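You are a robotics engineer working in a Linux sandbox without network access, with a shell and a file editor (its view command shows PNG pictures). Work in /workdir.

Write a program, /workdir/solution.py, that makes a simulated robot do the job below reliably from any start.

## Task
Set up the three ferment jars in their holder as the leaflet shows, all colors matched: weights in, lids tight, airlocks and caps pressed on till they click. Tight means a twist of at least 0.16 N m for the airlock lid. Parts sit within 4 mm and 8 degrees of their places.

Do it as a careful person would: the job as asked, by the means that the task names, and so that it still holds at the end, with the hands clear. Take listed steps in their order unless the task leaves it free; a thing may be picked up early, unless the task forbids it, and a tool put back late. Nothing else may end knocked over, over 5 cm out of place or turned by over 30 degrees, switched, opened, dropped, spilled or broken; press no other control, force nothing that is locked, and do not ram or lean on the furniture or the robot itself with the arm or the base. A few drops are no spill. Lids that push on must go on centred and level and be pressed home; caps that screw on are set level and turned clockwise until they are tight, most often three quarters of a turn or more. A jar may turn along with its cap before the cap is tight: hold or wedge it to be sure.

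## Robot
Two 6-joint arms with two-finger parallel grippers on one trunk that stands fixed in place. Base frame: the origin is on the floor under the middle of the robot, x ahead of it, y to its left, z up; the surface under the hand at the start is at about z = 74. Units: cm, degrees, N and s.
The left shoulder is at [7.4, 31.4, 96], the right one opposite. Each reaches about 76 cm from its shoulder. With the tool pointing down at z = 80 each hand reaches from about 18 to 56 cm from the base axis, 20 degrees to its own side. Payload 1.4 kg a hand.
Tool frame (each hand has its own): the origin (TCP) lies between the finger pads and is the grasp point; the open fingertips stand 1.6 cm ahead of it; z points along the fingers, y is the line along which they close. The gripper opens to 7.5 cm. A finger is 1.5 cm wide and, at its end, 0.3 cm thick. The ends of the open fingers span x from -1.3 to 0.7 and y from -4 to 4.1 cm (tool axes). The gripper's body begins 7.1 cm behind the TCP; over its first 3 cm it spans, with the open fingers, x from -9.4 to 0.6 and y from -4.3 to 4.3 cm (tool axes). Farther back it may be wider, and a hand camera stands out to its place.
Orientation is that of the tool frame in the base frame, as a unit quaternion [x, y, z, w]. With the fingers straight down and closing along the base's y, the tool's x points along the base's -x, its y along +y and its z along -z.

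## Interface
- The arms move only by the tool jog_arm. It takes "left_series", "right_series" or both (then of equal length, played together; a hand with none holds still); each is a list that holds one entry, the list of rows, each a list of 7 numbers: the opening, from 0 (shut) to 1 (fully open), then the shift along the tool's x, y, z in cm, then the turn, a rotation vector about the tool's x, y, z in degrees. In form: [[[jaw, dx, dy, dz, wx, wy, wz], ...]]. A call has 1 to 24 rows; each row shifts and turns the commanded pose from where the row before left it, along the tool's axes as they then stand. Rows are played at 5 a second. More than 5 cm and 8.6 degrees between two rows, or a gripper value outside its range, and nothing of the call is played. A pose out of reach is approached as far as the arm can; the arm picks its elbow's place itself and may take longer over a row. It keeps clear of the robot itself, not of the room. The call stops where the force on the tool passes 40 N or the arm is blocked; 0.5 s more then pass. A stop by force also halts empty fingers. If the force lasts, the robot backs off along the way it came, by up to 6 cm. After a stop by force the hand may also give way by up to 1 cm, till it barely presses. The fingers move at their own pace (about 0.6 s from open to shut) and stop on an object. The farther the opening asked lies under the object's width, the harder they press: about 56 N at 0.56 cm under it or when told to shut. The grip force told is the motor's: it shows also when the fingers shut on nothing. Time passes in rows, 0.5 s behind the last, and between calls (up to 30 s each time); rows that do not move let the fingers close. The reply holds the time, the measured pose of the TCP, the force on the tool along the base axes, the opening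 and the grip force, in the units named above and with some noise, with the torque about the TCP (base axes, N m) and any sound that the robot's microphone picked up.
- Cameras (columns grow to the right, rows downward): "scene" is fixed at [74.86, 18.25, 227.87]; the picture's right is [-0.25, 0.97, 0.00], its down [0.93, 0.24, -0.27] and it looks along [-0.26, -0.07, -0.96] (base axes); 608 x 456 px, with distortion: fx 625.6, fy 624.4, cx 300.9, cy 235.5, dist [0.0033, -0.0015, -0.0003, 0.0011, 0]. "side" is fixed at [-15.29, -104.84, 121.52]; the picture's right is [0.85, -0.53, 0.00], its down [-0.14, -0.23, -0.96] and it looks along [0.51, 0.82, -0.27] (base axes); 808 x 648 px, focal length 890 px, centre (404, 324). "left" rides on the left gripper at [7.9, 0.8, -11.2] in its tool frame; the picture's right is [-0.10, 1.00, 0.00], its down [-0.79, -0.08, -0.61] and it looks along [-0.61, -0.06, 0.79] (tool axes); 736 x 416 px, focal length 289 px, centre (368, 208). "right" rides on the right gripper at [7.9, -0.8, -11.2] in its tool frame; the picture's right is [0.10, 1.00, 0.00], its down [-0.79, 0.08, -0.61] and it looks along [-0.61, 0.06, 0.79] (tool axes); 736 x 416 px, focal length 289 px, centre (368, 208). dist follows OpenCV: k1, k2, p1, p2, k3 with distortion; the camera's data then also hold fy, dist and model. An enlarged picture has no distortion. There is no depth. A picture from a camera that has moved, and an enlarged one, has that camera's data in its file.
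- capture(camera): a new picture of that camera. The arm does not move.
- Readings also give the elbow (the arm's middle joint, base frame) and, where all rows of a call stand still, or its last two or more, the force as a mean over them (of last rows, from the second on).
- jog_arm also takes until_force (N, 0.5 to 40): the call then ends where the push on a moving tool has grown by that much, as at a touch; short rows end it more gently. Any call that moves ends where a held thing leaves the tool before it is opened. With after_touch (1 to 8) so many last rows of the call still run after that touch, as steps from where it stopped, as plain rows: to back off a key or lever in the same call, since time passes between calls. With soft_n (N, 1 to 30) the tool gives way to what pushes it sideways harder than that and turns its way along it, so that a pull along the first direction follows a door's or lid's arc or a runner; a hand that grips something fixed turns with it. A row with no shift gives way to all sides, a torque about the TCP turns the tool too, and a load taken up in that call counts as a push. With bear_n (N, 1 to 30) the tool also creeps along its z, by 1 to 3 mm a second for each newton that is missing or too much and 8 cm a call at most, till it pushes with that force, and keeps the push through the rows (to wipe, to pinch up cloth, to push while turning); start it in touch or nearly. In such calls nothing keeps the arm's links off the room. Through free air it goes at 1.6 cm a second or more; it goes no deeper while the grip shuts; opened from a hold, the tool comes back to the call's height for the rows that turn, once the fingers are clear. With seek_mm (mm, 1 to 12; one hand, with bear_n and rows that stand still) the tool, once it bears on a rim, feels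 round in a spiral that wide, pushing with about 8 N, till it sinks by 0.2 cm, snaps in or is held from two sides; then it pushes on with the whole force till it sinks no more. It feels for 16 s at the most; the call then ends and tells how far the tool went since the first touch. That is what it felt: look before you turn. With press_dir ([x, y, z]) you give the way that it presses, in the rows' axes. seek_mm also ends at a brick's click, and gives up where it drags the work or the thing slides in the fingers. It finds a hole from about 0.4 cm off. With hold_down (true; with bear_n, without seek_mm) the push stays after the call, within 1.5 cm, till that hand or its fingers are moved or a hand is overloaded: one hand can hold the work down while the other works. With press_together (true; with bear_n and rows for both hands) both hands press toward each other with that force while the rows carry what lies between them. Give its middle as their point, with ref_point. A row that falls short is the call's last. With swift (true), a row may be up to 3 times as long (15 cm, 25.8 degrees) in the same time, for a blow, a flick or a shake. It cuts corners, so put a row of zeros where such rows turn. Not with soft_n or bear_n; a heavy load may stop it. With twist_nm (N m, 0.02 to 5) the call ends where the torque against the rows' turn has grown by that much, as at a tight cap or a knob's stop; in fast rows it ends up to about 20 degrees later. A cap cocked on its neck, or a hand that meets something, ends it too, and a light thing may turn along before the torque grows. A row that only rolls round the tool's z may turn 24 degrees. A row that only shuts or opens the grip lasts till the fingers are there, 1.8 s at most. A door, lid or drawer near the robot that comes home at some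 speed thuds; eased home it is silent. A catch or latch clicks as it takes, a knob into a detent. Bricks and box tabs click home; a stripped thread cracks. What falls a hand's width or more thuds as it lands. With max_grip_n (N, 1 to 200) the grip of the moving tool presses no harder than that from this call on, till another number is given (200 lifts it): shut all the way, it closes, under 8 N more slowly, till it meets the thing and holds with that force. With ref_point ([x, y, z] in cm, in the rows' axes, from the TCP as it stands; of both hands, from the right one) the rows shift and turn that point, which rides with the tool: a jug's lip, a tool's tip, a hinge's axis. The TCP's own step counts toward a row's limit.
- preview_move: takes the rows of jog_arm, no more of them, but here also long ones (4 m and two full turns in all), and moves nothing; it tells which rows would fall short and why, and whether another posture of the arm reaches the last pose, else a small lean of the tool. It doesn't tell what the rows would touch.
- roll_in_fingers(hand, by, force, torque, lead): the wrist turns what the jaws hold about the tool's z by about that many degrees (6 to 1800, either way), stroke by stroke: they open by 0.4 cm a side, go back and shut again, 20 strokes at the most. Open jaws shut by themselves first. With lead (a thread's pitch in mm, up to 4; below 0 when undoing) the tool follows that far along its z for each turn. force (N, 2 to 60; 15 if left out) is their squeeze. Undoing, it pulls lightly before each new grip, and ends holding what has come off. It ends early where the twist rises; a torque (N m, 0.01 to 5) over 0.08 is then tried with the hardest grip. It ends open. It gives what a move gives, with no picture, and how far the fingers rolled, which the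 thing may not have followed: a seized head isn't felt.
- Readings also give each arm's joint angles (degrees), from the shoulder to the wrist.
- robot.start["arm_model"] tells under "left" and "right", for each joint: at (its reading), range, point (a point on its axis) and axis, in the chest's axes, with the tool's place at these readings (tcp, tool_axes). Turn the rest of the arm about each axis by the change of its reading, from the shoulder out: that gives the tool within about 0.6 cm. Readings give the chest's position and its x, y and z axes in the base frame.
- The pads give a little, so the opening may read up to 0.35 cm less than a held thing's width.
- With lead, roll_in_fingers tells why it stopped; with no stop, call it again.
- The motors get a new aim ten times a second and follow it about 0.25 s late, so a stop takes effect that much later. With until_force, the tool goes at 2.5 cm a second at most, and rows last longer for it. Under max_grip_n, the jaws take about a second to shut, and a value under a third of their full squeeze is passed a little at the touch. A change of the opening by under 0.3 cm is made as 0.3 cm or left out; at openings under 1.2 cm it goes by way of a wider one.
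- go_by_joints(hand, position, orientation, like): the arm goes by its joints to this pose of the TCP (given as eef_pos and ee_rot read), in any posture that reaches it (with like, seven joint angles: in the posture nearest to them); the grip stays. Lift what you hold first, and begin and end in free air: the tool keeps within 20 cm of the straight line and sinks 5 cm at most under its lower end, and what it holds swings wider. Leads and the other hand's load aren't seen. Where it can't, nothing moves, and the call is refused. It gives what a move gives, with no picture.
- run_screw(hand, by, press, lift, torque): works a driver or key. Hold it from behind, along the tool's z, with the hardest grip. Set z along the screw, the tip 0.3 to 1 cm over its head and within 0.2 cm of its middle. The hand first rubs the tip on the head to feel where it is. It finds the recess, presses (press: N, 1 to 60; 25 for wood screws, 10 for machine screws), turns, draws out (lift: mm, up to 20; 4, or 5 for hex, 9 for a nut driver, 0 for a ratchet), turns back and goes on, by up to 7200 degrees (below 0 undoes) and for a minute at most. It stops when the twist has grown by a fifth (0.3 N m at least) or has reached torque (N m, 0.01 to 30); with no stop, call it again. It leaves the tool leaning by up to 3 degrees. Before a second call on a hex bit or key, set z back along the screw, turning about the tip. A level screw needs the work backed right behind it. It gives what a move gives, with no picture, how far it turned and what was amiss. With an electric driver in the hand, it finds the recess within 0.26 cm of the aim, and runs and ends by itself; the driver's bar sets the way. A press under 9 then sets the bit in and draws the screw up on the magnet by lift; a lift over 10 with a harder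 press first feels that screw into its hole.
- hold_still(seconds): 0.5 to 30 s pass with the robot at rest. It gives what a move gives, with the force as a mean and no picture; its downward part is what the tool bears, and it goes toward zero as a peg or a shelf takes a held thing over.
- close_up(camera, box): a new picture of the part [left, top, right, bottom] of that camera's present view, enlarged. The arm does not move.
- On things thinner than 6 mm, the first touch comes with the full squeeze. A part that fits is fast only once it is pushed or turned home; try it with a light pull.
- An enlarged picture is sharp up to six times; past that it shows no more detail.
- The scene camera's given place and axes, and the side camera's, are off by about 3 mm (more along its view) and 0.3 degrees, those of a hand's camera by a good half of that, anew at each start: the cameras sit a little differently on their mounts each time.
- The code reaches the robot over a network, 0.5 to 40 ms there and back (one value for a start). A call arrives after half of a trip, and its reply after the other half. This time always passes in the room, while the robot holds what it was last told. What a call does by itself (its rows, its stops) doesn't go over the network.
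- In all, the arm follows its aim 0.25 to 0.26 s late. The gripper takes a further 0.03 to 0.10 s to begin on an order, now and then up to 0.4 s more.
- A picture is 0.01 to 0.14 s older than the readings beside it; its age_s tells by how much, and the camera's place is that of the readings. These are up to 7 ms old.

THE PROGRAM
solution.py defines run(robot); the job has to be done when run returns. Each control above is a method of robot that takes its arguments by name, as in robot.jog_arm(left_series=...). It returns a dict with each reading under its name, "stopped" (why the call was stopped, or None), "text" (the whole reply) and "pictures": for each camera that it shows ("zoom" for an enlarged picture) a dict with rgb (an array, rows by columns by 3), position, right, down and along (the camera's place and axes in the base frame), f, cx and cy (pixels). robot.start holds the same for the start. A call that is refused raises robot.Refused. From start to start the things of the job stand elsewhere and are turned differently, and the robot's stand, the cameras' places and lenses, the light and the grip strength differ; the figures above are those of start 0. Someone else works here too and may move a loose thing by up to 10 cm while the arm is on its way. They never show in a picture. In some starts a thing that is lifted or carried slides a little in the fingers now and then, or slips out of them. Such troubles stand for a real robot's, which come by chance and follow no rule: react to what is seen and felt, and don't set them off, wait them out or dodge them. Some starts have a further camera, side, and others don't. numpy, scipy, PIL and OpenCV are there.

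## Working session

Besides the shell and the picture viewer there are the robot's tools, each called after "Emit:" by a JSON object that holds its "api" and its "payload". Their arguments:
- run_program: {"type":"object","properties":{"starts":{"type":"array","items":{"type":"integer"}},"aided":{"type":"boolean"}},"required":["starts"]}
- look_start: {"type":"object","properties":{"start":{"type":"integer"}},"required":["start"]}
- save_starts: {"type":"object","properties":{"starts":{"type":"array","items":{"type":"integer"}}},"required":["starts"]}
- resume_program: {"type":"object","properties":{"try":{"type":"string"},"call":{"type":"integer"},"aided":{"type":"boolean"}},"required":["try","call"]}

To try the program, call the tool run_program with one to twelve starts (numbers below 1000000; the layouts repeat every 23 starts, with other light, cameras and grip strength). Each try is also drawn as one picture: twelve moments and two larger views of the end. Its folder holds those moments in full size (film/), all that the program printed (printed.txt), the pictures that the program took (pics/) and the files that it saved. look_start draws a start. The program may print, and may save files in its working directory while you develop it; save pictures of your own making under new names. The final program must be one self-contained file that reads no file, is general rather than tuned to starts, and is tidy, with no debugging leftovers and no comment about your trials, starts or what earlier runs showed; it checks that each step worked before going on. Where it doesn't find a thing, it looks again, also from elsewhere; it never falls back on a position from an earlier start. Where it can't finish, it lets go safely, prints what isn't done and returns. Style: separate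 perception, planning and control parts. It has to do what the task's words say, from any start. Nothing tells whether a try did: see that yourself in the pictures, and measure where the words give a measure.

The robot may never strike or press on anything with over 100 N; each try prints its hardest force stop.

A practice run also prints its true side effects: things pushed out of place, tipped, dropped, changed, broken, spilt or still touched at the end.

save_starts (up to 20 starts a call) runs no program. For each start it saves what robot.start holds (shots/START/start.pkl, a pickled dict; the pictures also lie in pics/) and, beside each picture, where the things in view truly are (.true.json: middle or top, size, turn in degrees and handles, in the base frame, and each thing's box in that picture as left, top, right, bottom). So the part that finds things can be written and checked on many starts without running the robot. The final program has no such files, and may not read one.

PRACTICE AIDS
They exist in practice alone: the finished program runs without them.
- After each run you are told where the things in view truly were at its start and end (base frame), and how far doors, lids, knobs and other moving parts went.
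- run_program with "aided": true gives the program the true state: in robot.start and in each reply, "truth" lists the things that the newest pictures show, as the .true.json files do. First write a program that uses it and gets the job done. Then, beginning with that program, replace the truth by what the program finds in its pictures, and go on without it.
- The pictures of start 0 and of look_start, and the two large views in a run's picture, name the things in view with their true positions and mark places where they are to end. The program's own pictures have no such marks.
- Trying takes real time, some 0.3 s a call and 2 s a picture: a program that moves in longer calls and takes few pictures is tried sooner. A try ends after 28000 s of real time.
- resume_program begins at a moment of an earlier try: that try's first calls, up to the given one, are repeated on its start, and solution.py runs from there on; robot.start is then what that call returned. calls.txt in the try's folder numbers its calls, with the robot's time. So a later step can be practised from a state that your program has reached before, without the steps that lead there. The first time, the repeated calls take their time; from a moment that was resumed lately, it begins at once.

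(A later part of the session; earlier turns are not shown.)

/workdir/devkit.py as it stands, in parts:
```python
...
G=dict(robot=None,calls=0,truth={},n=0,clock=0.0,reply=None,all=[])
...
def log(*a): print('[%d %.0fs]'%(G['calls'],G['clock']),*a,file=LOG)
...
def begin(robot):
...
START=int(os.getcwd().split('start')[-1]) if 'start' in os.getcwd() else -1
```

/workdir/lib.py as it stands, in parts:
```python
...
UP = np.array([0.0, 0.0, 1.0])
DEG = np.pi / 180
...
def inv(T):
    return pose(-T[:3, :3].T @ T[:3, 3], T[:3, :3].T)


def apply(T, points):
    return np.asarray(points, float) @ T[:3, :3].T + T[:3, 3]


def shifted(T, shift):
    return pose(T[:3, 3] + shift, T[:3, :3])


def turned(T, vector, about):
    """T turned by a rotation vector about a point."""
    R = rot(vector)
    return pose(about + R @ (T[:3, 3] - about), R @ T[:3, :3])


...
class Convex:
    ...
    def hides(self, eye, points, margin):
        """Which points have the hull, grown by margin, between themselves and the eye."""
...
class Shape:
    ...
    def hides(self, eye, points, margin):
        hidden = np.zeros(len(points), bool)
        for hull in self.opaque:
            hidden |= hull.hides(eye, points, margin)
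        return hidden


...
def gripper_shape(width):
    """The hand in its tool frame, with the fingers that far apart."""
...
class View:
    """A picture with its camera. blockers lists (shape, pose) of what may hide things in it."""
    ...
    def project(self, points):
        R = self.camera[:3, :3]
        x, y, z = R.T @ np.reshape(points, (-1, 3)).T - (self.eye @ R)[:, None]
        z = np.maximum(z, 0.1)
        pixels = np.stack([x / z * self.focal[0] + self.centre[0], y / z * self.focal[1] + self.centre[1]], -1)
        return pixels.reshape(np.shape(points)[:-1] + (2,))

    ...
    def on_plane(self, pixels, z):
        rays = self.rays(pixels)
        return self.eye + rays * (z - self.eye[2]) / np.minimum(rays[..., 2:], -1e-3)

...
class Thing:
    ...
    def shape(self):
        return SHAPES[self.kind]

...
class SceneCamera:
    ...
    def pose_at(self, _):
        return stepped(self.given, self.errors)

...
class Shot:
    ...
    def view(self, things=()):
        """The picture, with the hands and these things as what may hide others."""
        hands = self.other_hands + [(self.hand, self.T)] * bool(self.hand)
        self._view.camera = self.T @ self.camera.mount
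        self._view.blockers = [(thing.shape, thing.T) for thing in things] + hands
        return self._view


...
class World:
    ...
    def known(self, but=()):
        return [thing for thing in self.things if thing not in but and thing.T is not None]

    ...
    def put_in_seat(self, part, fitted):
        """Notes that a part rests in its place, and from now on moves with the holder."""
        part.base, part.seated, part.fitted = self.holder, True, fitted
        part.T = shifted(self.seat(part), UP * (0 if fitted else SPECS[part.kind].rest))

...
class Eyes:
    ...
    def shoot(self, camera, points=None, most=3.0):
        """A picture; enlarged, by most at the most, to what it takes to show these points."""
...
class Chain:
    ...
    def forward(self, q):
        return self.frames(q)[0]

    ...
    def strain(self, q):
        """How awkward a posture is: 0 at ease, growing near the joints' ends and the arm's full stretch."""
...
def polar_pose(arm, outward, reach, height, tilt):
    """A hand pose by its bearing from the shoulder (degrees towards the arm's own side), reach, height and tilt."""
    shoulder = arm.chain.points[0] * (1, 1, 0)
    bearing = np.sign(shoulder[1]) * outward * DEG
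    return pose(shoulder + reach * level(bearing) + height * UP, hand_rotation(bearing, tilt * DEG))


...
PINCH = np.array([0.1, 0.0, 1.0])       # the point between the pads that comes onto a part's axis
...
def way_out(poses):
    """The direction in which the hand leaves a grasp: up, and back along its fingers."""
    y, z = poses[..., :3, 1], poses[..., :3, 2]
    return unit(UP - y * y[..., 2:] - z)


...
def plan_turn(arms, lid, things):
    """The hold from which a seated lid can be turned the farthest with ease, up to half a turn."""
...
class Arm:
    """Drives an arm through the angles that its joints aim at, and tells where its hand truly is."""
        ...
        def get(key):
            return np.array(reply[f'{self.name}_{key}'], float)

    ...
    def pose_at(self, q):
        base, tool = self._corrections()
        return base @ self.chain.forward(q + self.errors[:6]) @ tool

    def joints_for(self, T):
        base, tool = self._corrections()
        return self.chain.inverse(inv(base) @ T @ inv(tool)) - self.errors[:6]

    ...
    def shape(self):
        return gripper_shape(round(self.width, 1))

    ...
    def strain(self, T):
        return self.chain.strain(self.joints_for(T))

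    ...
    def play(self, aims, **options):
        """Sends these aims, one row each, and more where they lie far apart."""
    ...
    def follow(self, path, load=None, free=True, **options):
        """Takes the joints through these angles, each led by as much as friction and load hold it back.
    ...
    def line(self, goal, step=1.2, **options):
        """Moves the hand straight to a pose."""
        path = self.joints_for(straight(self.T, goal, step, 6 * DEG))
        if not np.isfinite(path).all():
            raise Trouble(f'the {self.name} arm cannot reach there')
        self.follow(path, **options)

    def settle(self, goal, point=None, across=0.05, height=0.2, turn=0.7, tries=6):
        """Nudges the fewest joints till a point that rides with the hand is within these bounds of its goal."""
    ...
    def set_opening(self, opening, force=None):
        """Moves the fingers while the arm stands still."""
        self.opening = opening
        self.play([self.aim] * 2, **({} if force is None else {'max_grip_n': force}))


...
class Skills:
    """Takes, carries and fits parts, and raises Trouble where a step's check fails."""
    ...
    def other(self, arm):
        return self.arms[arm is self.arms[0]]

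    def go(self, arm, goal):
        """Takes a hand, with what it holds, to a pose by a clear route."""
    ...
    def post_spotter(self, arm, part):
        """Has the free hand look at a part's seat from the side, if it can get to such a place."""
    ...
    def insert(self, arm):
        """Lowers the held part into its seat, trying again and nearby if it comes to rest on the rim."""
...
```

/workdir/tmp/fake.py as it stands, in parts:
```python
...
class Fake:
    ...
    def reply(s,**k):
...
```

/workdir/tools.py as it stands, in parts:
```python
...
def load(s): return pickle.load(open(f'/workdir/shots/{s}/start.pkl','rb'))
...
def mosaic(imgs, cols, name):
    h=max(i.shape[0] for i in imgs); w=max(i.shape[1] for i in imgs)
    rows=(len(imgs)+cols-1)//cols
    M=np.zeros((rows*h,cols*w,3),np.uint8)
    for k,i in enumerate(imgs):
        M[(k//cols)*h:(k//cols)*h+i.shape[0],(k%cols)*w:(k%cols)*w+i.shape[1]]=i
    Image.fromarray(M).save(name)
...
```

```bash
cd /workdir; ./L 017_start24 0 2000 'look|CHECK|line_up|lower|shut|spotter' | tail -32; ./L 017_start25 0 2000 'look|CHECK|line_up|lower|shut|spotter' | grep -E "HOLD|PRINT" | tail -12; ./L 017_start29 0 2000 'look|CHECK|line_up|lower|shut|spotter' | grep -E "HOLD|PRINT" | tail -12; python showlook.py 017_start27 172 175r 177 170
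```

```text
[0 0s] SURVEY missing ['holder', 'parts tray', 'jar tray', 'leaflet']
[19 26s] HOLD orange jar left h9.8 t42 at [56.79 57.45 74.65]
[67 100s] confirm orange jar est [0. 0. 0.01] lean 0.3 TRUE [0.05 0.02 -0.] tilt 0/0
[67 100s] HOLD purple jar left h9.8 t35 at [60.74 37.76 74.71]
[98 142s] confirm purple jar est [-0.08 0.05 0.02] lean 0.3 TRUE [0.01 0.02 -0.] tilt 0/0
[98 142s] HOLD green jar left h9.8 t35 at [59.11 48.29 74.82]
[141 195s] confirm green jar est [-0.01 0.07 -0.04] lean 1.1 TRUE [-0.12 -0.09 -0.] tilt 0/0
[141 195s] HOLD weight left h2.5 t30 at [51.71 37.44 74.81]
[174 241s] confirm weight est [0.13 -0.03 0.03] lean 0.4 TRUE [0.2 0. 0.05] tilt 0/0
[174 241s] HOLD weight left h2.5 t15 at [46.03 54.96 74.87]
[213 292s] confirm weight est [0.03 -0.15 0.04] lean 0.4 TRUE [0. -0.1 0.05] tilt 0/0
[213 292s] HOLD weight left h2.5 t15 at [45.07 45.16 74.81]
[245 336s] confirm weight est [0.11 -0.12 0.02] lean 0.1 TRUE [0.1 -0.1 0.05] tilt 0/0
[245 336s] HOLD orange lid right h1.1 t50 at [53.69 -17.14 75.05]
[276 379s] HOLD orange lid left h1.1 t45 at [55.2 10.56 84.5]
[278 385s] PRINT orange lid: the left arm has no clear route
[278 385s] HOLD orange lid left h1.1 t45 at [55.2 10.56 84.5]
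[278 385s] PRINT orange lid: the left arm has no clear route
[278 385s] HOLD orange lid left h1.1 t45 at [55.2 10.56 84.5]
[278 385s] PRINT orange lid: the left arm has no clear route
[278 385s] HOLD orange lid left h1.1 t45 at [55.2 10.56 84.5]
[278 385s] PRINT orange lid: the left arm has no clear route
[278 385s] HOLD orange lid left h1.1 t45 at [55.2 10.56 84.5]
[278 385s] PRINT orange lid: the left arm has no clear route
[278 385s] HOLD orange lid left h1.1 t45 at [55.2 10.56 84.5]
[278 385s] PRINT orange lid: the left arm has no clear route
[278 385s] HOLD orange lid left h1.1 t45 at [55.2 10.56 84.5]
[278 385s] PRINT orange lid: the left arm has no clear route
[278 385s] HOLD orange lid left h1.1 t45 at [55.2 10.56 84.5]
[278 385s] PRINT orange lid: the left arm has no clear route
[278 385s] PRINT Giving up the orange lid could not be fitted
[279 391s] PRINT Not done: green lid, purple lid, orange lid, green airlock, purple airlock, orange airlock, green cap, purple cap, orange cap.
[391 544s] HOLD purple lid left h1.1 t35 at [51. 6.89 84.5]
[391 544s] PRINT purple lid: the left arm has no clear route
[391 544s] HOLD purple lid left h1.1 t35 at [51. 6.89 84.5]
[391 544s] PRINT purple lid: the left arm has no clear route
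[391 544s] HOLD purple lid left h1.1 t35 at [51. 6.89 84.5]
[391 544s] PRINT purple lid: the left arm has no clear route
[391 544s] HOLD purple lid left h1.1 t35 at [51. 6.89 84.5]
[391 544s] PRINT purple lid: the left arm has no clear route
[391 544s] HOLD purple lid left h1.1 t35 at [51. 6.89 84.5]
[391 544s] PRINT purple lid: the left arm has no clear route
[391 544s] PRINT Giving up the purple lid could not be fitted
[392 550s] PRINT Not done: green lid, purple lid, green airlock, purple airlock, orange airlock, green cap, purple cap, orange cap.
[391 562s] HOLD purple lid left h1.1 t45 at [55.73 10.76 84.5]
[391 562s] PRINT purple lid: the left arm has no clear route
[391 562s] HOLD purple lid left h1.1 t45 at [55.73 10.76 84.5]
[391 562s] PRINT purple lid: the left arm has no clear route
[391 562s] HOLD purple lid left h1.1 t45 at [55.73 10.76 84.5]
[391 562s] PRINT purple lid: the left arm has no clear route
[391 562s] HOLD purple lid left h1.1 t45 at [55.73 10.76 84.5]
[391 562s] PRINT purple lid: the left arm has no clear route
[391 562s] HOLD purple lid left h1.1 t45 at [55.73 10.76 84.5]
[391 562s] PRINT purple lid: the left arm has no clear route
[391 562s] PRINT Giving up the purple lid could not be fitted
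[392 568s] PRINT Not done: purple lid, orange lid, green airlock, purple airlock, orange airlock, green cap, purple cap, orange cap.
```

View /workdir/tmp/a.png

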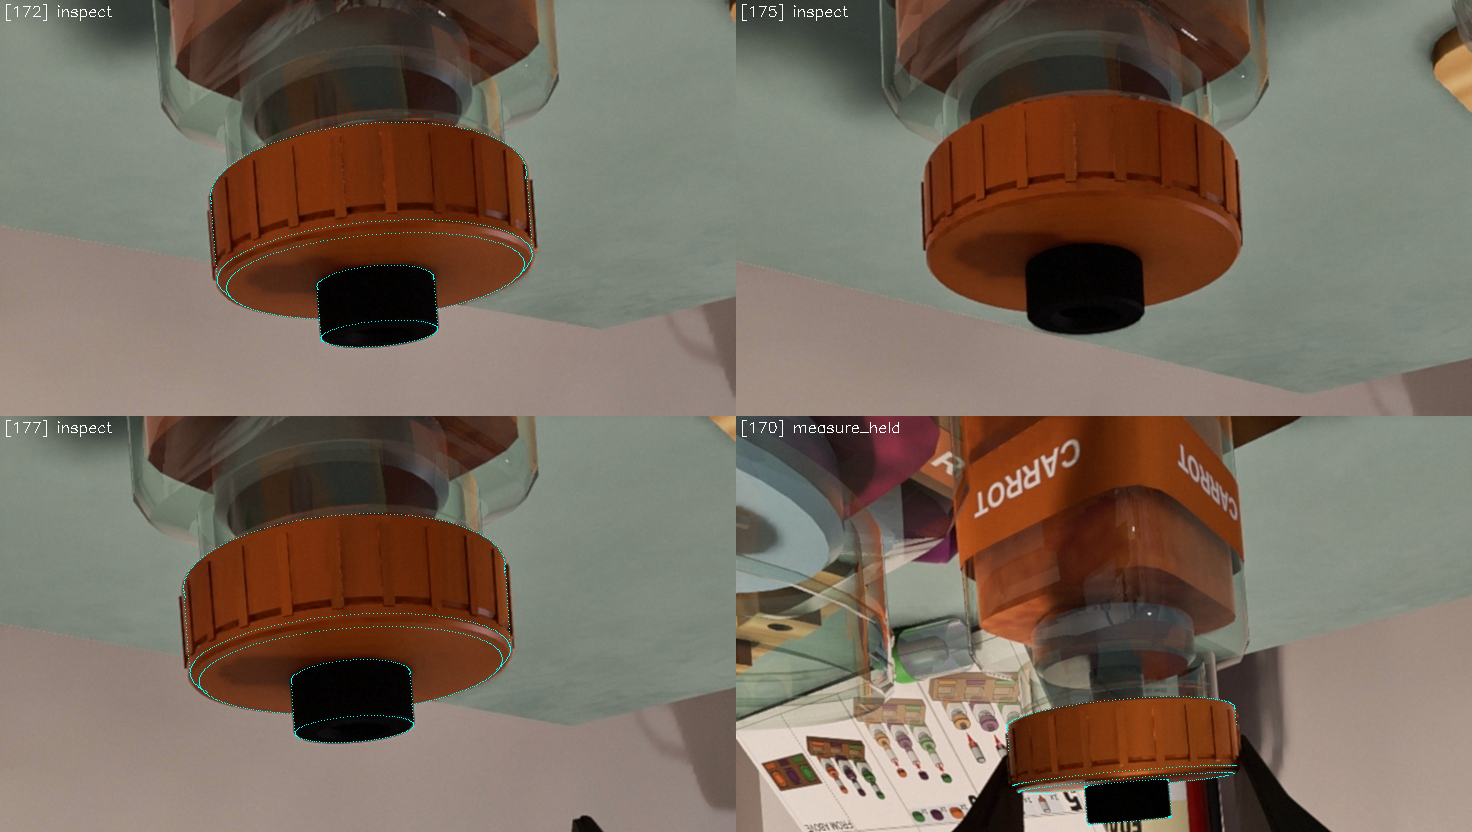

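```bash
cd /workdir/runs/017_start27; ls; ls film | head -20; sed -n 360,392p calls.txt | cut -c1-260; ls pics | wc -l; ls pics | tail -5
```

```text
calls.txt
ck_114.pkl
ck_18.pkl
ck_198.pkl
ck_237.pkl
ck_268.pkl
ck_300.pkl
ck_68.pkl
dev.txt
film
film.png
looks.pkl
pics
printed.txt
solution.py
00_0s.png
01_64s.png
02_96s.png
03_125s.png
04_177s.png
05_251s.png
06_361s.png
07_503s.png
08_692s.png
09_812s.png
10_952s.png
11_1108s.png
360 471.2 s jog_arm
361 471.2 s capture
362 471.7 s close_up
363 473.3 s jog_arm
364 474.1 s jog_arm
365 475.2 s jog_arm
366 475.9 s jog_arm
367 477.5 s jog_arm
368 478.4 s jog_arm
369 481.6 s jog_arm
370 482.6 s jog_arm
371 483.7 s jog_arm
372 485.9 s jog_arm
373 486.6 s jog_arm
374 487.4 s jog_arm
375 489.9 s jog_arm
376 490.8 s jog_arm
377 492.0 s jog_arm
378 493.2 s jog_arm
379 494.7 s jog_arm
380 494.7 s capture
381 495.3 s close_up
382 496.7 s jog_arm
383 497.5 s jog_arm
384 498.6 s jog_arm
385 499.4 s jog_arm
386 500.1 s jog_arm
387 502.7 s jog_arm
388 503.6 s jog_arm
389 504.7 s jog_arm
390 506.3 s jog_arm
391 506.3 s capture
392 506.8 s close_up
652
860_right.png
862_right.json
862_right.png
864_right.json
864_right.png
```

```bash
cd /workdir/runs/017_start27; ls pics | awk -F_ '$1>=360 && $1<=426' | grep png | tr '\n' ' '; python -c "
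from PIL import Image
im=Image.open('film/07_503s.png'); print(im.size)"
```

```text
360_zoom.png 368_zoom.png 369_zoom.png 377_zoom.png 378_zoom.png 386_zoom.png 387_zoom.png 392_zoom.png 393_zoom.png 399_left.png 400_zoom.png 419_left.png 420_zoom.png (640, 400)
```

View /workdir/runs/017_start27/film/07_503s.png

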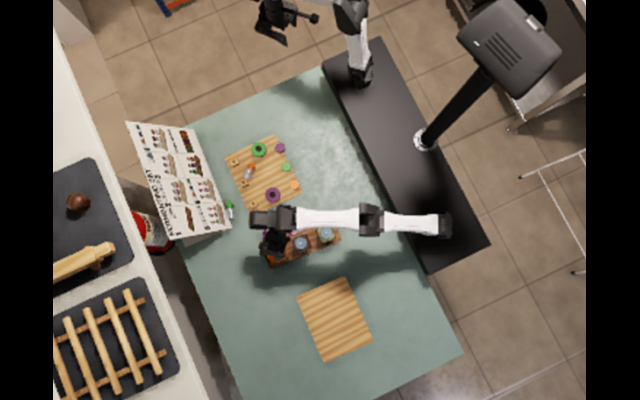

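```bash
cd /workdir; cat > tmp/t1.py <<'E'
import sys; sys.path.insert(0,'/workdir')
from devkit import *
job,n=pickle.load(open('/workdir/runs/017_start24/ck_245.pkl','rb'))
w=job.world; lid=w.parts['lid'][2]; w.put_in_seat(lid,False)
h=plan_turn(job.arms,lid,w.known([lid])); arm=h.arm
print(h.cost,arm.name,h.grip.tilt,h.arc/DEG)
for b in (0,1,2,3,4.5):
    T=shifted(h.T,b*way_out(h.T)); print(b,arm.joints_for(T)/DEG,arm.strain(T))
print(arm.chain.limits/DEG)
for a in range(0,int(h.arc/DEG)+1,20):
    T=turned(h.T,-a*DEG*UP,lid.T[:3,3]); print(a,arm.joints_for(T)/DEG,arm.strain(T), arm.strain(shifted(T,4.5*way_out(T))))
E
python tmp/t1.py
```

```text
2.807521512433253 left 40 150.0
0 [ 29.96  62.31  37.76  75.39 129.3   80.05] 1.3376102189129884
1 [ 30.33  62.8   34.66  78.3  129.31  80.53] 1.6570831046582355
2 [ 30.69  63.67  30.8   81.59 129.33  81.  ] 2.2291058670400297
3 [ 31.06  65.25  25.51  85.59 129.34  81.48] 3.259660434498684
4.5 [ 31.61    nan    nan    nan 129.35    nan] inf
[[-148.  173.]
 [ -88.  118.]
 [   2.  175.]
 [ -88.   88.]
 [   2.  178.]
 [-118.  118.]]
0 [ 29.96  62.31  37.76  75.39 129.3   80.05] 1.3376102189129884 inf
20 [ 29.07  46.65  67.64  45.18 125.05  54.33] 0.020832239312385148 0.05220985729842338
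40 [ 27.03  38.63  83.1   25.73 115.43  31.31] 0.0 0.0
60 [ 24.03  34.64  90.99  15.07 102.15  11.41] 0.0 0.0
80 [20.53 33.8  92.79 12.37 87.2  -6.84] 0.0 0.0
100 [ 17.17  35.91  88.81  17.36  72.55 -25.37] 0.0 0.0
120 [ 14.56  41.28  78.45  30.61  60.14 -46.11] 0.0 0.00024887777781766574
140 [ 13.03  51.29  59.33  53.22  51.93 -70.24] 0.1404477167775007 0.3675007085717192
```

```bash
cd /workdir; cat > exp_play.py <<'E'
from devkit import *
def run(robot):
    job,_=begin(robot)
    arm=job.arms[START%2]; recs=[]
    for place in ((-20,46,93,25),):
        job.skills.go(arm,polar_pose(arm,*place))
        for j in range(6):
            for d in (1.0,-0.15,-0.15,-0.3,-0.6,0.15,0.15,0.3):
                dq=np.zeros(6); dq[j]=d*DEG
                arm.follow([arm.q+dq])
                s=job.eyes.shoot(arm)
                recs.append(dict(j=j,q=arm.q.copy(),aim=arm.aim.copy(),rgb=s.view().rgb,T=arm.T))
    pickle.dump((arm.chain,arm.mount,{k:v for k,v in arm.lens.items()},recs),open('play.pkl','wb'))
E
cat > exp_lid.py <<'E'
from exp_full import *
import exp_full
_shut=Skills.shut
def shut_(self,arm,part,grip,sq):
    if not part.seated: return _shut(self,arm,part,grip,sq)
    c=apply(part.T,1.5*part.shape.corners-(0,0,0.8))
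    def pics():
        self.eyes.shoot(arm,c,3); self.eyes.shoot(self.other(arm),c,6)
    log('  before: lid in tool',apply(inv(arm.T),apply(part.T,grip.height*UP)),'q',arm.q/DEG,'lag',(arm.aim-arm.q)/DEG); T=arm.T
    self.post_spotter(arm,part); pics()
    try: _shut(self,arm,part,grip,sq)
    finally:
        log('  after: moved',apply(arm.T,PINCH)-apply(T,PINCH),'w',arm.width,'F',arm.force,'dq',(arm.q-arm.joints_for(T))/DEG); pics()
        G['k']=G.get('k',0)+1
        if G['k']>=5: raise SystemExit
Skills.shut=shut_
def run(robot):
    try: exp_full.run(robot)
    except SystemExit: pass
E
cat > solution.py <<'E'
import sys; sys.path.insert(0,'/workdir')
def run(robot):
    if robot.start.get('clock',1)>0:
        import exp_lid; exp_lid.run(robot)
    else:
        import exp_play; exp_play.run(robot)
E
echo '{"27":"/workdir/runs/017_start27/ck_300.pkl"}' > resume.json
```

```text
(no output)
```

Emit:
{"api": "run_program", "payload": {"starts": [24,27], "aided": true}}

```text
start 24: the program ran to its end; ended at 43 s after 97 calls; force stops 0; side effects: none; picture: runs/018_start24/film.png
truly, at the start (base frame, cm): jar holder middle [46.8, 15.6, 74.9], turned -35.0 degrees; cabbage ferment jar middle [59.3, 49.0, 80.2], turned -7.0 degrees; pickling weight middle [46.1, 55.8, 76.2], turned 81.0 degrees; beet ferment jar middle [60.9, 38.4, 80.2], turned -27.0 degrees; pickling weight middle [45.2, 45.9, 76.2], turned -1.0 degrees; carrot ferment jar middle [56.7, 59.2, 80.0], turned -34.0 degrees; pickling weight middle [51.9, 38.2, 76.2], turned 91.0 degrees; airlock lid middle [53.5, -27.9, 76.1], turned 156.0 degrees; airlock middle [63.5, -3.9, 76.4], turned 97.0 degrees; airlock cap middle [46.0, -16.5, 75.5], turned 90.0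 degrees; airlock lid middle [53.9, -6.2, 76.1], turned 135.0 degrees; airlock middle [62.0, -16.5, 78.7], turned 90.0 degrees; airlock cap middle [46.0, -25.5, 75.5], turned 90.0 degrees; airlock lid middle [54.0, -16.5, 76.1], turned 90.0 degrees; airlock middle [61.2, -21.6, 76.4], turned 87.0 degrees; airlock cap middle [46.0, -7.5, 75.5], turned 90.0 degrees
truly, at the end (base frame, cm): jar holder middle [46.8, 15.6, 74.9], turned -35.0 degrees; cabbage ferment jar middle [59.3, 49.0, 80.2], turned -7.0 degrees; pickling weight middle [46.1, 55.8, 76.2], turned 81.0 degrees; beet ferment jar middle [60.9, 38.4, 80.2], turned -27.0 degrees; pickling weight middle [45.2, 45.9, 76.2], turned -1.0 degrees; carrot ferment jar middle [56.7, 59.2, 80.0], turned -34.0 degrees; pickling weight middle [51.9, 38.2, 76.2], turned 91.0 degrees; airlock lid middle [53.5, -27.9, 76.1], turned 156.0 degrees; airlock middle [63.5, -3.9, 76.4], turned 97.0 degrees; airlock cap middle [46.0, -16.5, 75.5], turned 90.0 degrees; airlock lid middle [53.9, -6.2, 76.1], turned 135.0 degrees; airlock middle [62.0, -16.5, 78.7], turned 90.0 degrees; airlock cap middle [46.0, -25.5, 75.5], turned 90.0 degrees; airlock lid middle [54.0, -16.5, 76.1], turned 90.0 degrees; airlock middle [61.2, -21.6, 76.4], turned 87.0 degrees; airlock cap middle [46.0, -7.5, 75.5], turned 90.0 degrees

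start 27: the program ran to its end; ended at 42 s after 97 calls; force stops 0; side effects: none; picture: runs/018_start27/film.png
truly, at the start (base frame, cm): jar holder middle [52.0, 12.9, 74.9], turned -4.0 degrees; cabbage ferment jar middle [56.6, 44.4, 80.2], turned -106.0 degrees; pickling weight middle [44.3, 54.0, 76.2], turned 177.0 degrees; beet ferment jar middle [59.9, 31.1, 80.2], turned 70.0 degrees; pickling weight middle [43.9, 46.1, 76.2], turned -33.0 degrees; carrot ferment jar middle [55.2, 56.4, 80.2], turned 135.0 degrees; pickling weight middle [49.4, 33.3, 76.2], turned -138.0 degrees; airlock lid middle [51.4, -26.0, 76.1], turned -11.0 degrees; airlock middle [70.9, -9.6, 75.6], turned 164.0 degrees; airlock cap middle [44.8, -15.3, 75.5], turned 4.0 degrees; airlock lid middle [54.0, -7.5, 76.1], turned 90.0 degrees; airlock middle [61.4, 4.4, 75.6], turned -58.0 degrees; airlock cap middle [43.8, -23.1, 75.5], turned 83.0 degrees; airlock lid middle [55.7, -15.9, 76.1], turned 12.0 degrees; airlock middle [57.8, -20.1, 76.4], turned 130.0 degrees; airlock cap middle [44.8, -7.6, 75.5], turned 138.0 degrees
truly, at the end (base frame, cm): jar holder middle [52.0, 12.9, 74.9], turned -4.0 degrees; cabbage ferment jar middle [56.6, 44.4, 80.2], turned -106.0 degrees; pickling weight middle [44.3, 54.0, 76.2], turned 177.0 degrees; beet ferment jar middle [59.9, 31.1, 80.2], turned 70.0 degrees; pickling weight middle [43.9, 46.1, 76.2], turned -33.0 degrees; carrot ferment jar middle [55.2, 56.4, 80.2], turned 135.0 degrees; pickling weight middle [49.4, 33.3, 76.2], turned -138.0 degrees; airlock lid middle [51.4, -26.0, 76.1], turned -11.0 degrees; airlock middle [70.9, -9.6, 75.6], turned 164.0 degrees; airlock cap middle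 [44.8, -15.3, 75.5], turned 4.0 degrees; airlock lid middle [54.0, -7.5, 76.1], turned 90.0 degrees; airlock middle [61.4, 4.4, 75.6], turned -58.0 degrees; airlock cap middle [43.8, -23.1, 75.5], turned 83.0 degrees; airlock lid middle [55.7, -15.9, 76.1], turned 12.0 degrees; airlock middle [57.8, -20.1, 76.4], turned 130.0 degrees; airlock cap middle [44.8, -7.6, 75.5], turned 138.0 degrees
```

Emit:
{"api": "resume_program", "payload": {"try": "017_start27", "call": 300, "aided": true}}

```text
start 27: the program ran to its end; ended at 533 s after 110 calls; force stops 0; side effects: none; picture: runs/019_start27/film.png
truly, at the start (base frame, cm): jar holder middle [52.0, 12.9, 74.9], turned -4.0 degrees; cabbage ferment jar middle [56.6, 44.4, 80.2], turned -106.0 degrees; pickling weight middle [44.3, 54.0, 76.2], turned 177.0 degrees; beet ferment jar middle [59.9, 31.1, 80.2], turned 70.0 degrees; pickling weight middle [43.9, 46.1, 76.2], turned -33.0 degrees; carrot ferment jar middle [55.2, 56.4, 80.2], turned 135.0 degrees; pickling weight middle [49.4, 33.3, 76.2], turned -138.0 degrees; airlock lid middle [51.4, -26.0, 76.1], turned -11.0 degrees; airlock middle [70.9, -9.6, 75.6], turned 164.0 degrees; airlock cap middle [44.8, -15.3, 75.5], turned 4.0 degrees; airlock lid middle [54.0, -7.5, 76.1], turned 90.0 degrees; airlock middle [61.4, 4.4, 75.6], turned -58.0 degrees; airlock cap middle [43.8, -23.1, 75.5], turned 83.0 degrees; airlock lid middle [55.7, -15.9, 76.1], turned 12.0 degrees; airlock middle [57.8, -20.1, 76.4], turned 130.0 degrees; airlock cap middle [44.8, -7.6, 75.5], turned 138.0 degrees
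truly, at the end (base frame, cm): jar holder middle [51.8, 12.9, 74.9], turned -4.0 degrees; cabbage ferment jar middle [42.2, 14.6, 79.8], turned 176.0 degrees; pickling weight middle [51.9, 14.1, 83.4], turned 163.0 degrees; beet ferment jar middle [51.9, 14.2, 79.8], turned 87.0 degrees; pickling weight middle [42.1, 14.6, 83.4], turned -38.0 degrees; carrot ferment jar middle [61.4, 13.6, 79.8], turned 87.0 degrees; pickling weight middle [61.4, 13.5, 83.4], turned 167.0 degrees; airlock lid middle [51.4, -26.0, 76.1], turned -11.0 degrees; airlock middle [70.9, -9.6, 75.6], turned 164.0 degrees; airlock cap middle [44.8, -15.3, 75.5], turned 4.0 degrees; airlock lid middle [54.0, -7.5, 76.1], turned 90.0 degrees; airlock middle [61.3, 4.5, 75.6], turned -59.0 degrees; airlock cap middle [43.8, -23.1, 75.5], turned 83.0 degrees; airlock lid middle [61.4, 13.6, 85.6], turned 170.0 degrees; airlock middle [57.8, -20.1, 76.4], turned 130.0 degrees; airlock cap middle [44.8, -7.6, 75.5], turned 138.0 degrees
Not done: green lid, purple lid, orange lid, green airlock, purple airlock, orange airlock, green cap, purple cap, orange cap.
```

```bash
ls /workdir/runs | tail -4
```

```text
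017_start35
018_start24
018_start27
019_start27
```

```bash
cd /workdir; ./L 019_start27 300 2000 'look|CHECK|line_up|lower|spotter' | tail -24; ls runs/019_start27/pics | grep png | tail -26 | tr '\n' ' '
cat > ana_play.py <<'E'
import sys; sys.path.insert(0,'/workdir')
from devkit import *
for run in ('018_start24','018_start27'):
    chain,mount,lens,recs=pickle.load(open(f'/workdir/runs/{run}/play.pkl','rb'))
    print(run)
    for j in range(6):
        rs=[r for r in recs if r['j']==j]; r0=rs[0]
        v=View(lens,r0['T']@mount); g0=cv2.cvtColor(r0['rgb'],cv2.COLOR_RGB2GRAY)
        p0=cv2.goodFeaturesToTrack(g0,600,0.01,6)[:,0]; P=v.on_plane(p0,75.0)
        ok=(np.linalg.norm(P-v.eye,axis=1)<55)&(P[:,0]>18)&(P[:,0]<66)&~gripper_shape(7.5).hides(apply(inv(r0['T']),v.eye),apply(inv(r0['T']),P),0.8)
        p0,P=p0[ok],P[ok]; out=[]
        for r in rs[1:]:
            p1,st,_=cv2.calcOpticalFlowPyrLK(g0,cv2.cvtColor(r['rgb'],cv2.COLOR_RGB2GRAY),p0,None,winSize=(15,15))
            def res(x):
                q=r['q'].copy(); q[j]+=x[0]*DEG
                return (View(lens,chain.forward(q)@mount).project(P)-p1).ravel()
            x=least_squares(res,[0.0],loss='soft_l1',f_scale=0.1)
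            out.append('%5.2f:%5.2f(%.2f)'%((r['q'][j]-r0['q'][j])/DEG,x.x[0],np.median(np.abs(x.fun))))
        print(j,len(p0),' '.join(out))
E
python ana_play.py
```

```text
[309 415s] shut orange lid w 5.68 grip 27.5 est-true [-0.45 0.07 -0.1] tilt 1/0
[346 451s] HOLD orange lid left h1.1 t55 at [61.26 13.78 84.5]
[354 465s] before: lid in tool [-0.61 -0.37 0.66] q [27.24 64.17 42.97 52.99 141.32 68.69] lag [-0.16 1.24 -1.04 0. -0.02 0.1]
[359 472s] shut orange lid w 5.64 grip 33.8 est-true [-0.16 0.49 -0.04] tilt 1/1
[359 472s] after: moved [0.1 -0.07 -0.65] w 5.64 F [-2.13 1.56 0.05] dq [0.03 0.41 0.73 -1.34 0.01 -0.05]
[363 476s] ODD jog_arm {'stopped': 'stopped in row 8 (left hand): the torque grew by the amount asked; the'}
[363 476s] twist 41 of 120 stiff True tq [0.03 -0.04 -0.06] F [-2.2 1.3 0.3] w 5.64
[368 482s] before: lid in tool [-0.96 -0.18 0.33] q [27.11 66.82 38.82 55.5 141.08 69.52] lag [0.25 -1.16 1.29 -1.15 -0.38 -0.21]
[371 483s] shut orange lid w 5.68 grip 33.8 est-true [-0.05 0.4 -0.15] tilt 1/0
[371 483s] after: moved [0.06 -0.13 0.01] w 5.68 F [0.55 -0.05 -0.19] dq [0.03 0.39 -0.89 0.53 -0.21 0.33]
[375 489s] twist 39 of 40 stiff False tq [0.1 0.06 0.09] F [3.8 -1.4 1.3] w 5.68
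[378 493s] before: lid in tool [-1.35 -0.22 0.3] q [27.18 66.39 40.7 53.8 141.4 69.47] lag [0.3 -0.46 2.34 -2.28 0.41 -0.56]
[381 495s] shut orange lid w 5.72 grip 33.2 est-true [0.07 0.65 -0.08] tilt 1/0
[381 495s] after: moved [0.1 -0.1 -0.01] w 5.72 F [-1.12 1.23 0.56] dq [0.1 0.09 0.01 -0.47 0.2 -0.28]
[385 502s] twist 120 of 120 stiff False tq [0.07 -0.08 0.04] F [-8.3 -2.2 2.7] w 5.72
[388 508s] before: lid in tool [-0.81 -0.46 -0.08] q [27.21 65.44 42.48 52.26 141.31 68.92] lag [0.31 0.16 0.88 -1.2 0.43 -0.13]
[391 510s] shut orange lid w 5.68 grip 32.4 est-true [-0.38 0.07 -0.12] tilt 1/0
[391 510s] after: moved [0.05 -0.09 -0.33] w 5.68 F [1.3 -0.82 0.88] dq [0.08 0.88 -0.99 0.41 0.12 0.17]
[395 513s] ODD jog_arm {'stopped': 'stopped in row 6 (left hand): the torque grew by the amount asked; the'}
[395 513s] twist 27 of 120 stiff True tq [0.05 -0.12 -0.13] F [-1.4 1. -0.1] w 5.68
[400 518s] before: lid in tool [-0.73 0.25 0.32] q [27.34 64.82 43.32 51.21 141.39 68.81] lag [0.2 0.42 0.93 -1.08 0.68 0.03]
[403 520s] shut orange lid w 5.68 grip 32.4 est-true [-0.29 0.21 -0.15] tilt 1/0
[403 520s] after: moved [-0.02 0.04 -0.33] w 5.68 F [-1.23 0.98 0.71] dq [0.03 0.21 0.4 -0.42 0.22 0.27]
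[410 533s] PRINT Not done: green lid, purple lid, orange lid, green airlock, purple airlock, orange airlock, green cap, purple cap, orange cap.
373_zoom.png 380_zoom.png 381_zoom.png 388_left.png 389_zoom.png 395_right.png 396_zoom.png 397_zoom.png 399_zoom.png 400_zoom.png 409_zoom.png 410_zoom.png 412_zoom.png 413_zoom.png 419_zoom.png 420_zoom.png 422_zoom.png 423_zoom.png 430_zoom.png 431_zoom.png 433_zoom.png 434_zoom.png 442_zoom.png 443_zoom.png 445_zoom.png 446_zoom.png 018_start24
0 166 -0.28: 0.23(0.20) -0.29: 0.29(0.30) -0.44: 0.27(0.36) -1.00: 0.22(1.78) -0.82: 0.02(0.55) -0.71:-0.03(0.95) -0.37:-0.05(0.19)
1 161 -0.07: 0.34(0.65) -0.06: 0.13(0.20) -0.09: 0.12(0.14) -0.59: 0.08(0.34) -0.54: 0.05(0.50) -0.55: 0.02(0.27) -0.17: 0.03(0.15)
2 167 -0.26: 0.00(0.32) -0.67: 0.01(0.18) -0.79:-0.05(0.58) -1.40:-0.01(0.60) -1.23:-0.03(0.44) -1.23:-0.03(0.39) -1.21:-0.06(0.43)
3 164 -0.34:-0.02(0.17) -0.49: 0.03(0.51) -0.47: 0.01(0.25) -1.18: 0.03(0.73) -1.16: 0.04(0.62) -0.53:-0.00(0.32) -0.54: 0.02(0.26)
4 181 -0.38: 0.07(0.35) -0.38: 0.08(0.34) -0.72: 0.12(0.54) -1.43: 0.03(0.71) -1.32:-0.07(0.80) -1.04:-0.01(0.49) -0.81:-0.12(0.59)
5 162 -0.24: 0.20(0.16) -0.22: 0.21(0.19) -0.55: 0.19(0.17) -1.03: 0.27(0.36) -0.71: 0.08(0.64) -0.71: 0.16(0.42) -0.33: 0.15(0.27)
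018_start27
0 96 -0.29: 0.23(0.44) -0.40: 0.30(0.37) -0.71: 0.30(0.29) -1.34: 0.29(0.64) -1.11: 0.03(0.48) -1.05: 0.02(0.43) -0.90:-0.03(0.34)
1 99 -0.12: 0.13(0.26) -0.07: 0.13(0.32) -0.07: 0.10(0.38) -0.65: 0.14(0.54) -0.47: 0.06(0.40) -0.36: 0.04(0.19) -0.35:-0.01(0.21)
2 101  0.07:-0.00(0.14)  0.03:-0.01(0.16) -0.12:-0.03(0.18) -1.11: 0.03(0.31) -0.80:-0.03(0.18) -0.77:-0.01(0.15) -0.45: 0.04(0.26)
3 99 -0.16: 0.03(0.39) -0.97: 0.06(0.39) -1.45: 0.09(0.27) -1.94: 0.07(0.35) -1.37: 0.05(0.30) -1.38: 0.06(0.30) -0.87: 0.10(0.26)
4 99 -0.02: 0.05(0.18) -0.49: 0.11(0.21) -1.01: 0.19(0.23) -1.54: 0.02(0.17) -0.92: 0.01(0.22) -1.01:-0.17(0.60) -0.45:-0.01(0.14)
5 96 -0.41: 0.03(0.28) -0.39:-0.01(0.41) -0.89: 0.23(0.45) -1.53:-0.05(0.25) -1.22: 0.08(0.54) -0.99:-0.05(0.20) -0.73: 0.07(0.77)
```

```bash
cd /workdir; python - <<'E'
from tools import *
import cv2
ims=[cv2.imread(f'/workdir/runs/019_start27/pics/{n}_zoom.png')[...,::-1].copy() for n in (396,397,399,400,419,420)]
mosaic(ims,2,'/workdir/tmp/a.png')
E
```

```text
(no output)
```

View /workdir/tmp/a.png

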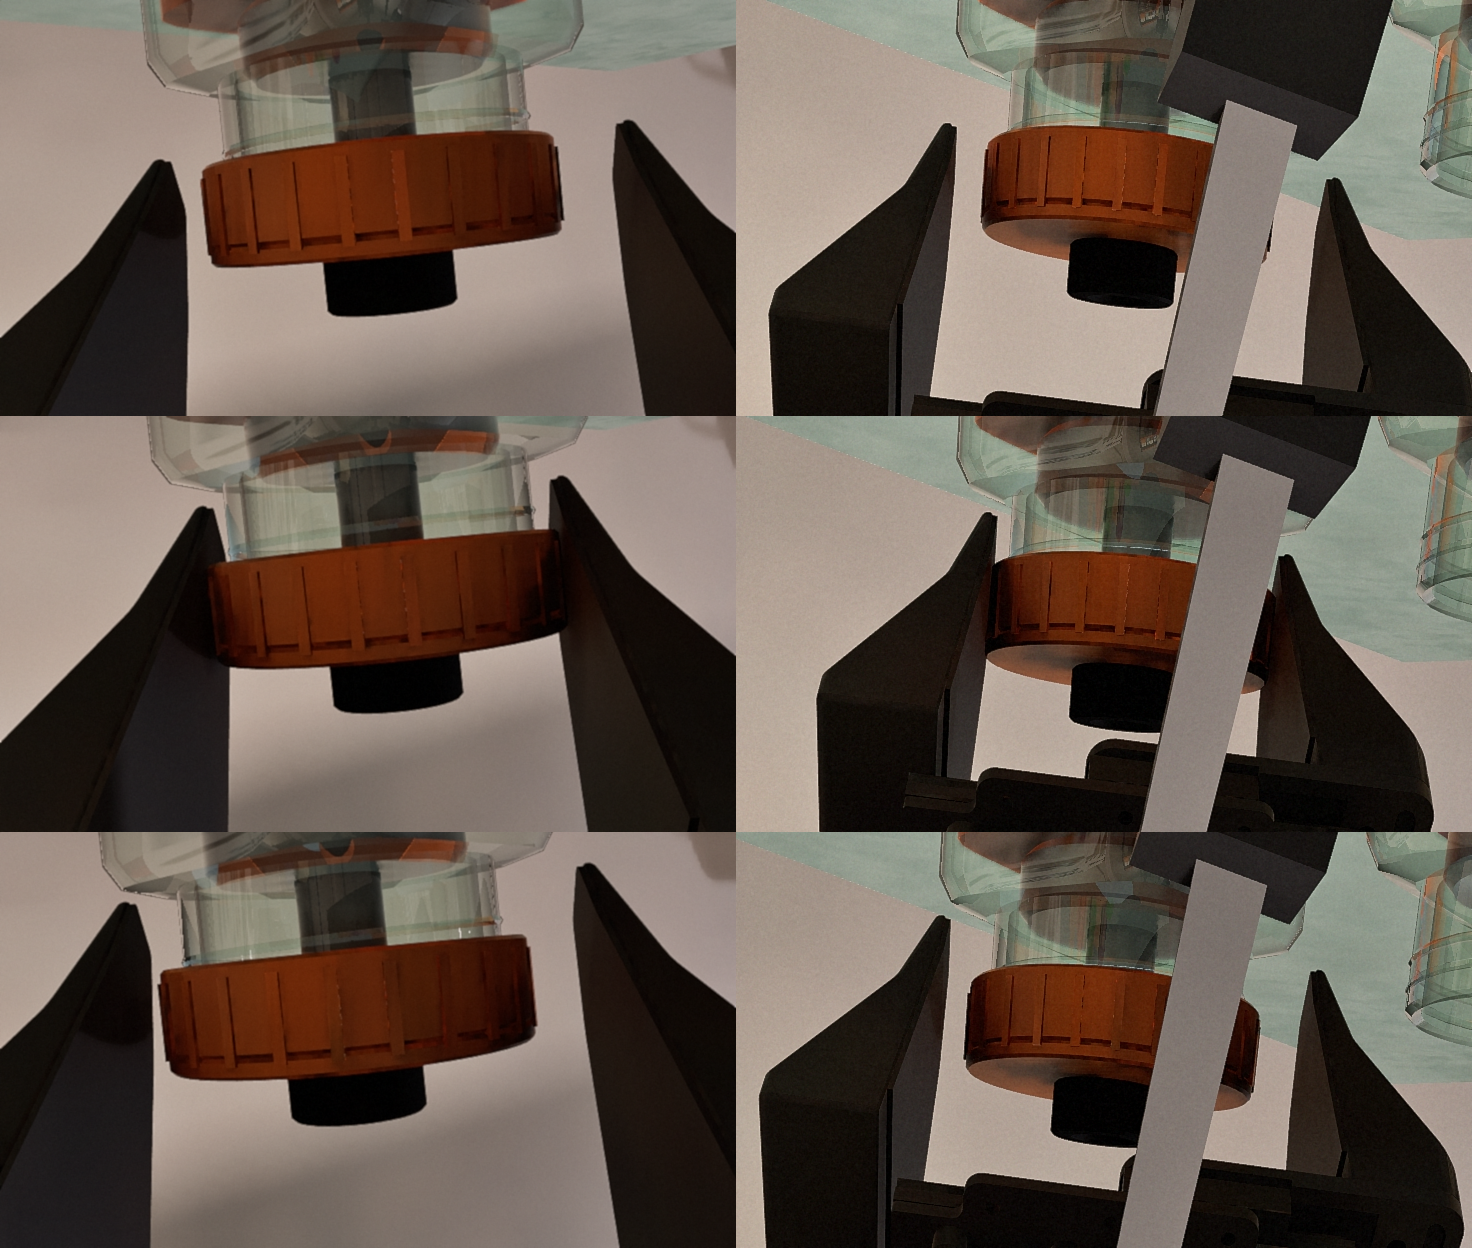

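```bash
cd /workdir; cat > exp_far.py <<'E'
from devkit import *
_play=Arm.play
def play(self,aims,**k):
    q0=self.q.copy(); a0=self.aim.copy(); t=G['clock']
    _play(self,aims,**k)
    if G.get('show'):
        log('rows',len(aims),'dt %.1f'%(G['clock']-t),'daim',(self.aim-a0)/DEG,'dq',(self.q-q0)/DEG,'lag',(self.aim-self.q)/DEG,'err',apply(self.T,PINCH)-apply(G['goal'],PINCH), self.reply['text'][:0])
Arm.play=play
def run(robot):
    job,_=begin(robot)
    arm=job.arms[START%2]
    q=np.radians([[27,64,43,53,141,69],[27,55,43,60,90,0],[27,40,80,25,120,40]][START%3]); q[0]=(-20 if START%2==0 else 20)*DEG*arm.chain.axes[0,2]
    goal=shifted(arm.pose_at(q),(0,0,0)); goal[2,3]=90 if START%3 else goal[2,3]+1
    log(goal[:3,3],arm.joints_for(goal)/DEG)
    G['goal']=goal
    job.skills.go(arm,shifted(goal,3*way_out(goal)) if np.isfinite(arm.strain(shifted(goal,3*way_out(goal)))) else shifted(goal,1.5*way_out(goal))); G['show']=1
    log(arm.reply['text'][:400])
    for rep in range(2):
        for back in (1.5,0):
            stop=shifted(goal,back*way_out(goal)); G['goal']=stop
            log('line',back); arm.line(stop,0.9)
            if rep: arm.play([arm.aim]); arm.play([arm.aim])
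            log('settle')
            for _ in range(2):
                arm.settle(stop,apply(stop,PINCH),0.12,0.2,1.0,1)
                if rep: arm.play([arm.aim])
        log('shut'); arm.set_opening(0,40); log('open'); arm.set_opening(7.3)
    log(arm.reply['text'][:1200])
E
cat > solution.py <<'E'
import sys; sys.path.insert(0,'/workdir')
from exp_far import run
E
```

```text
(no output)
```

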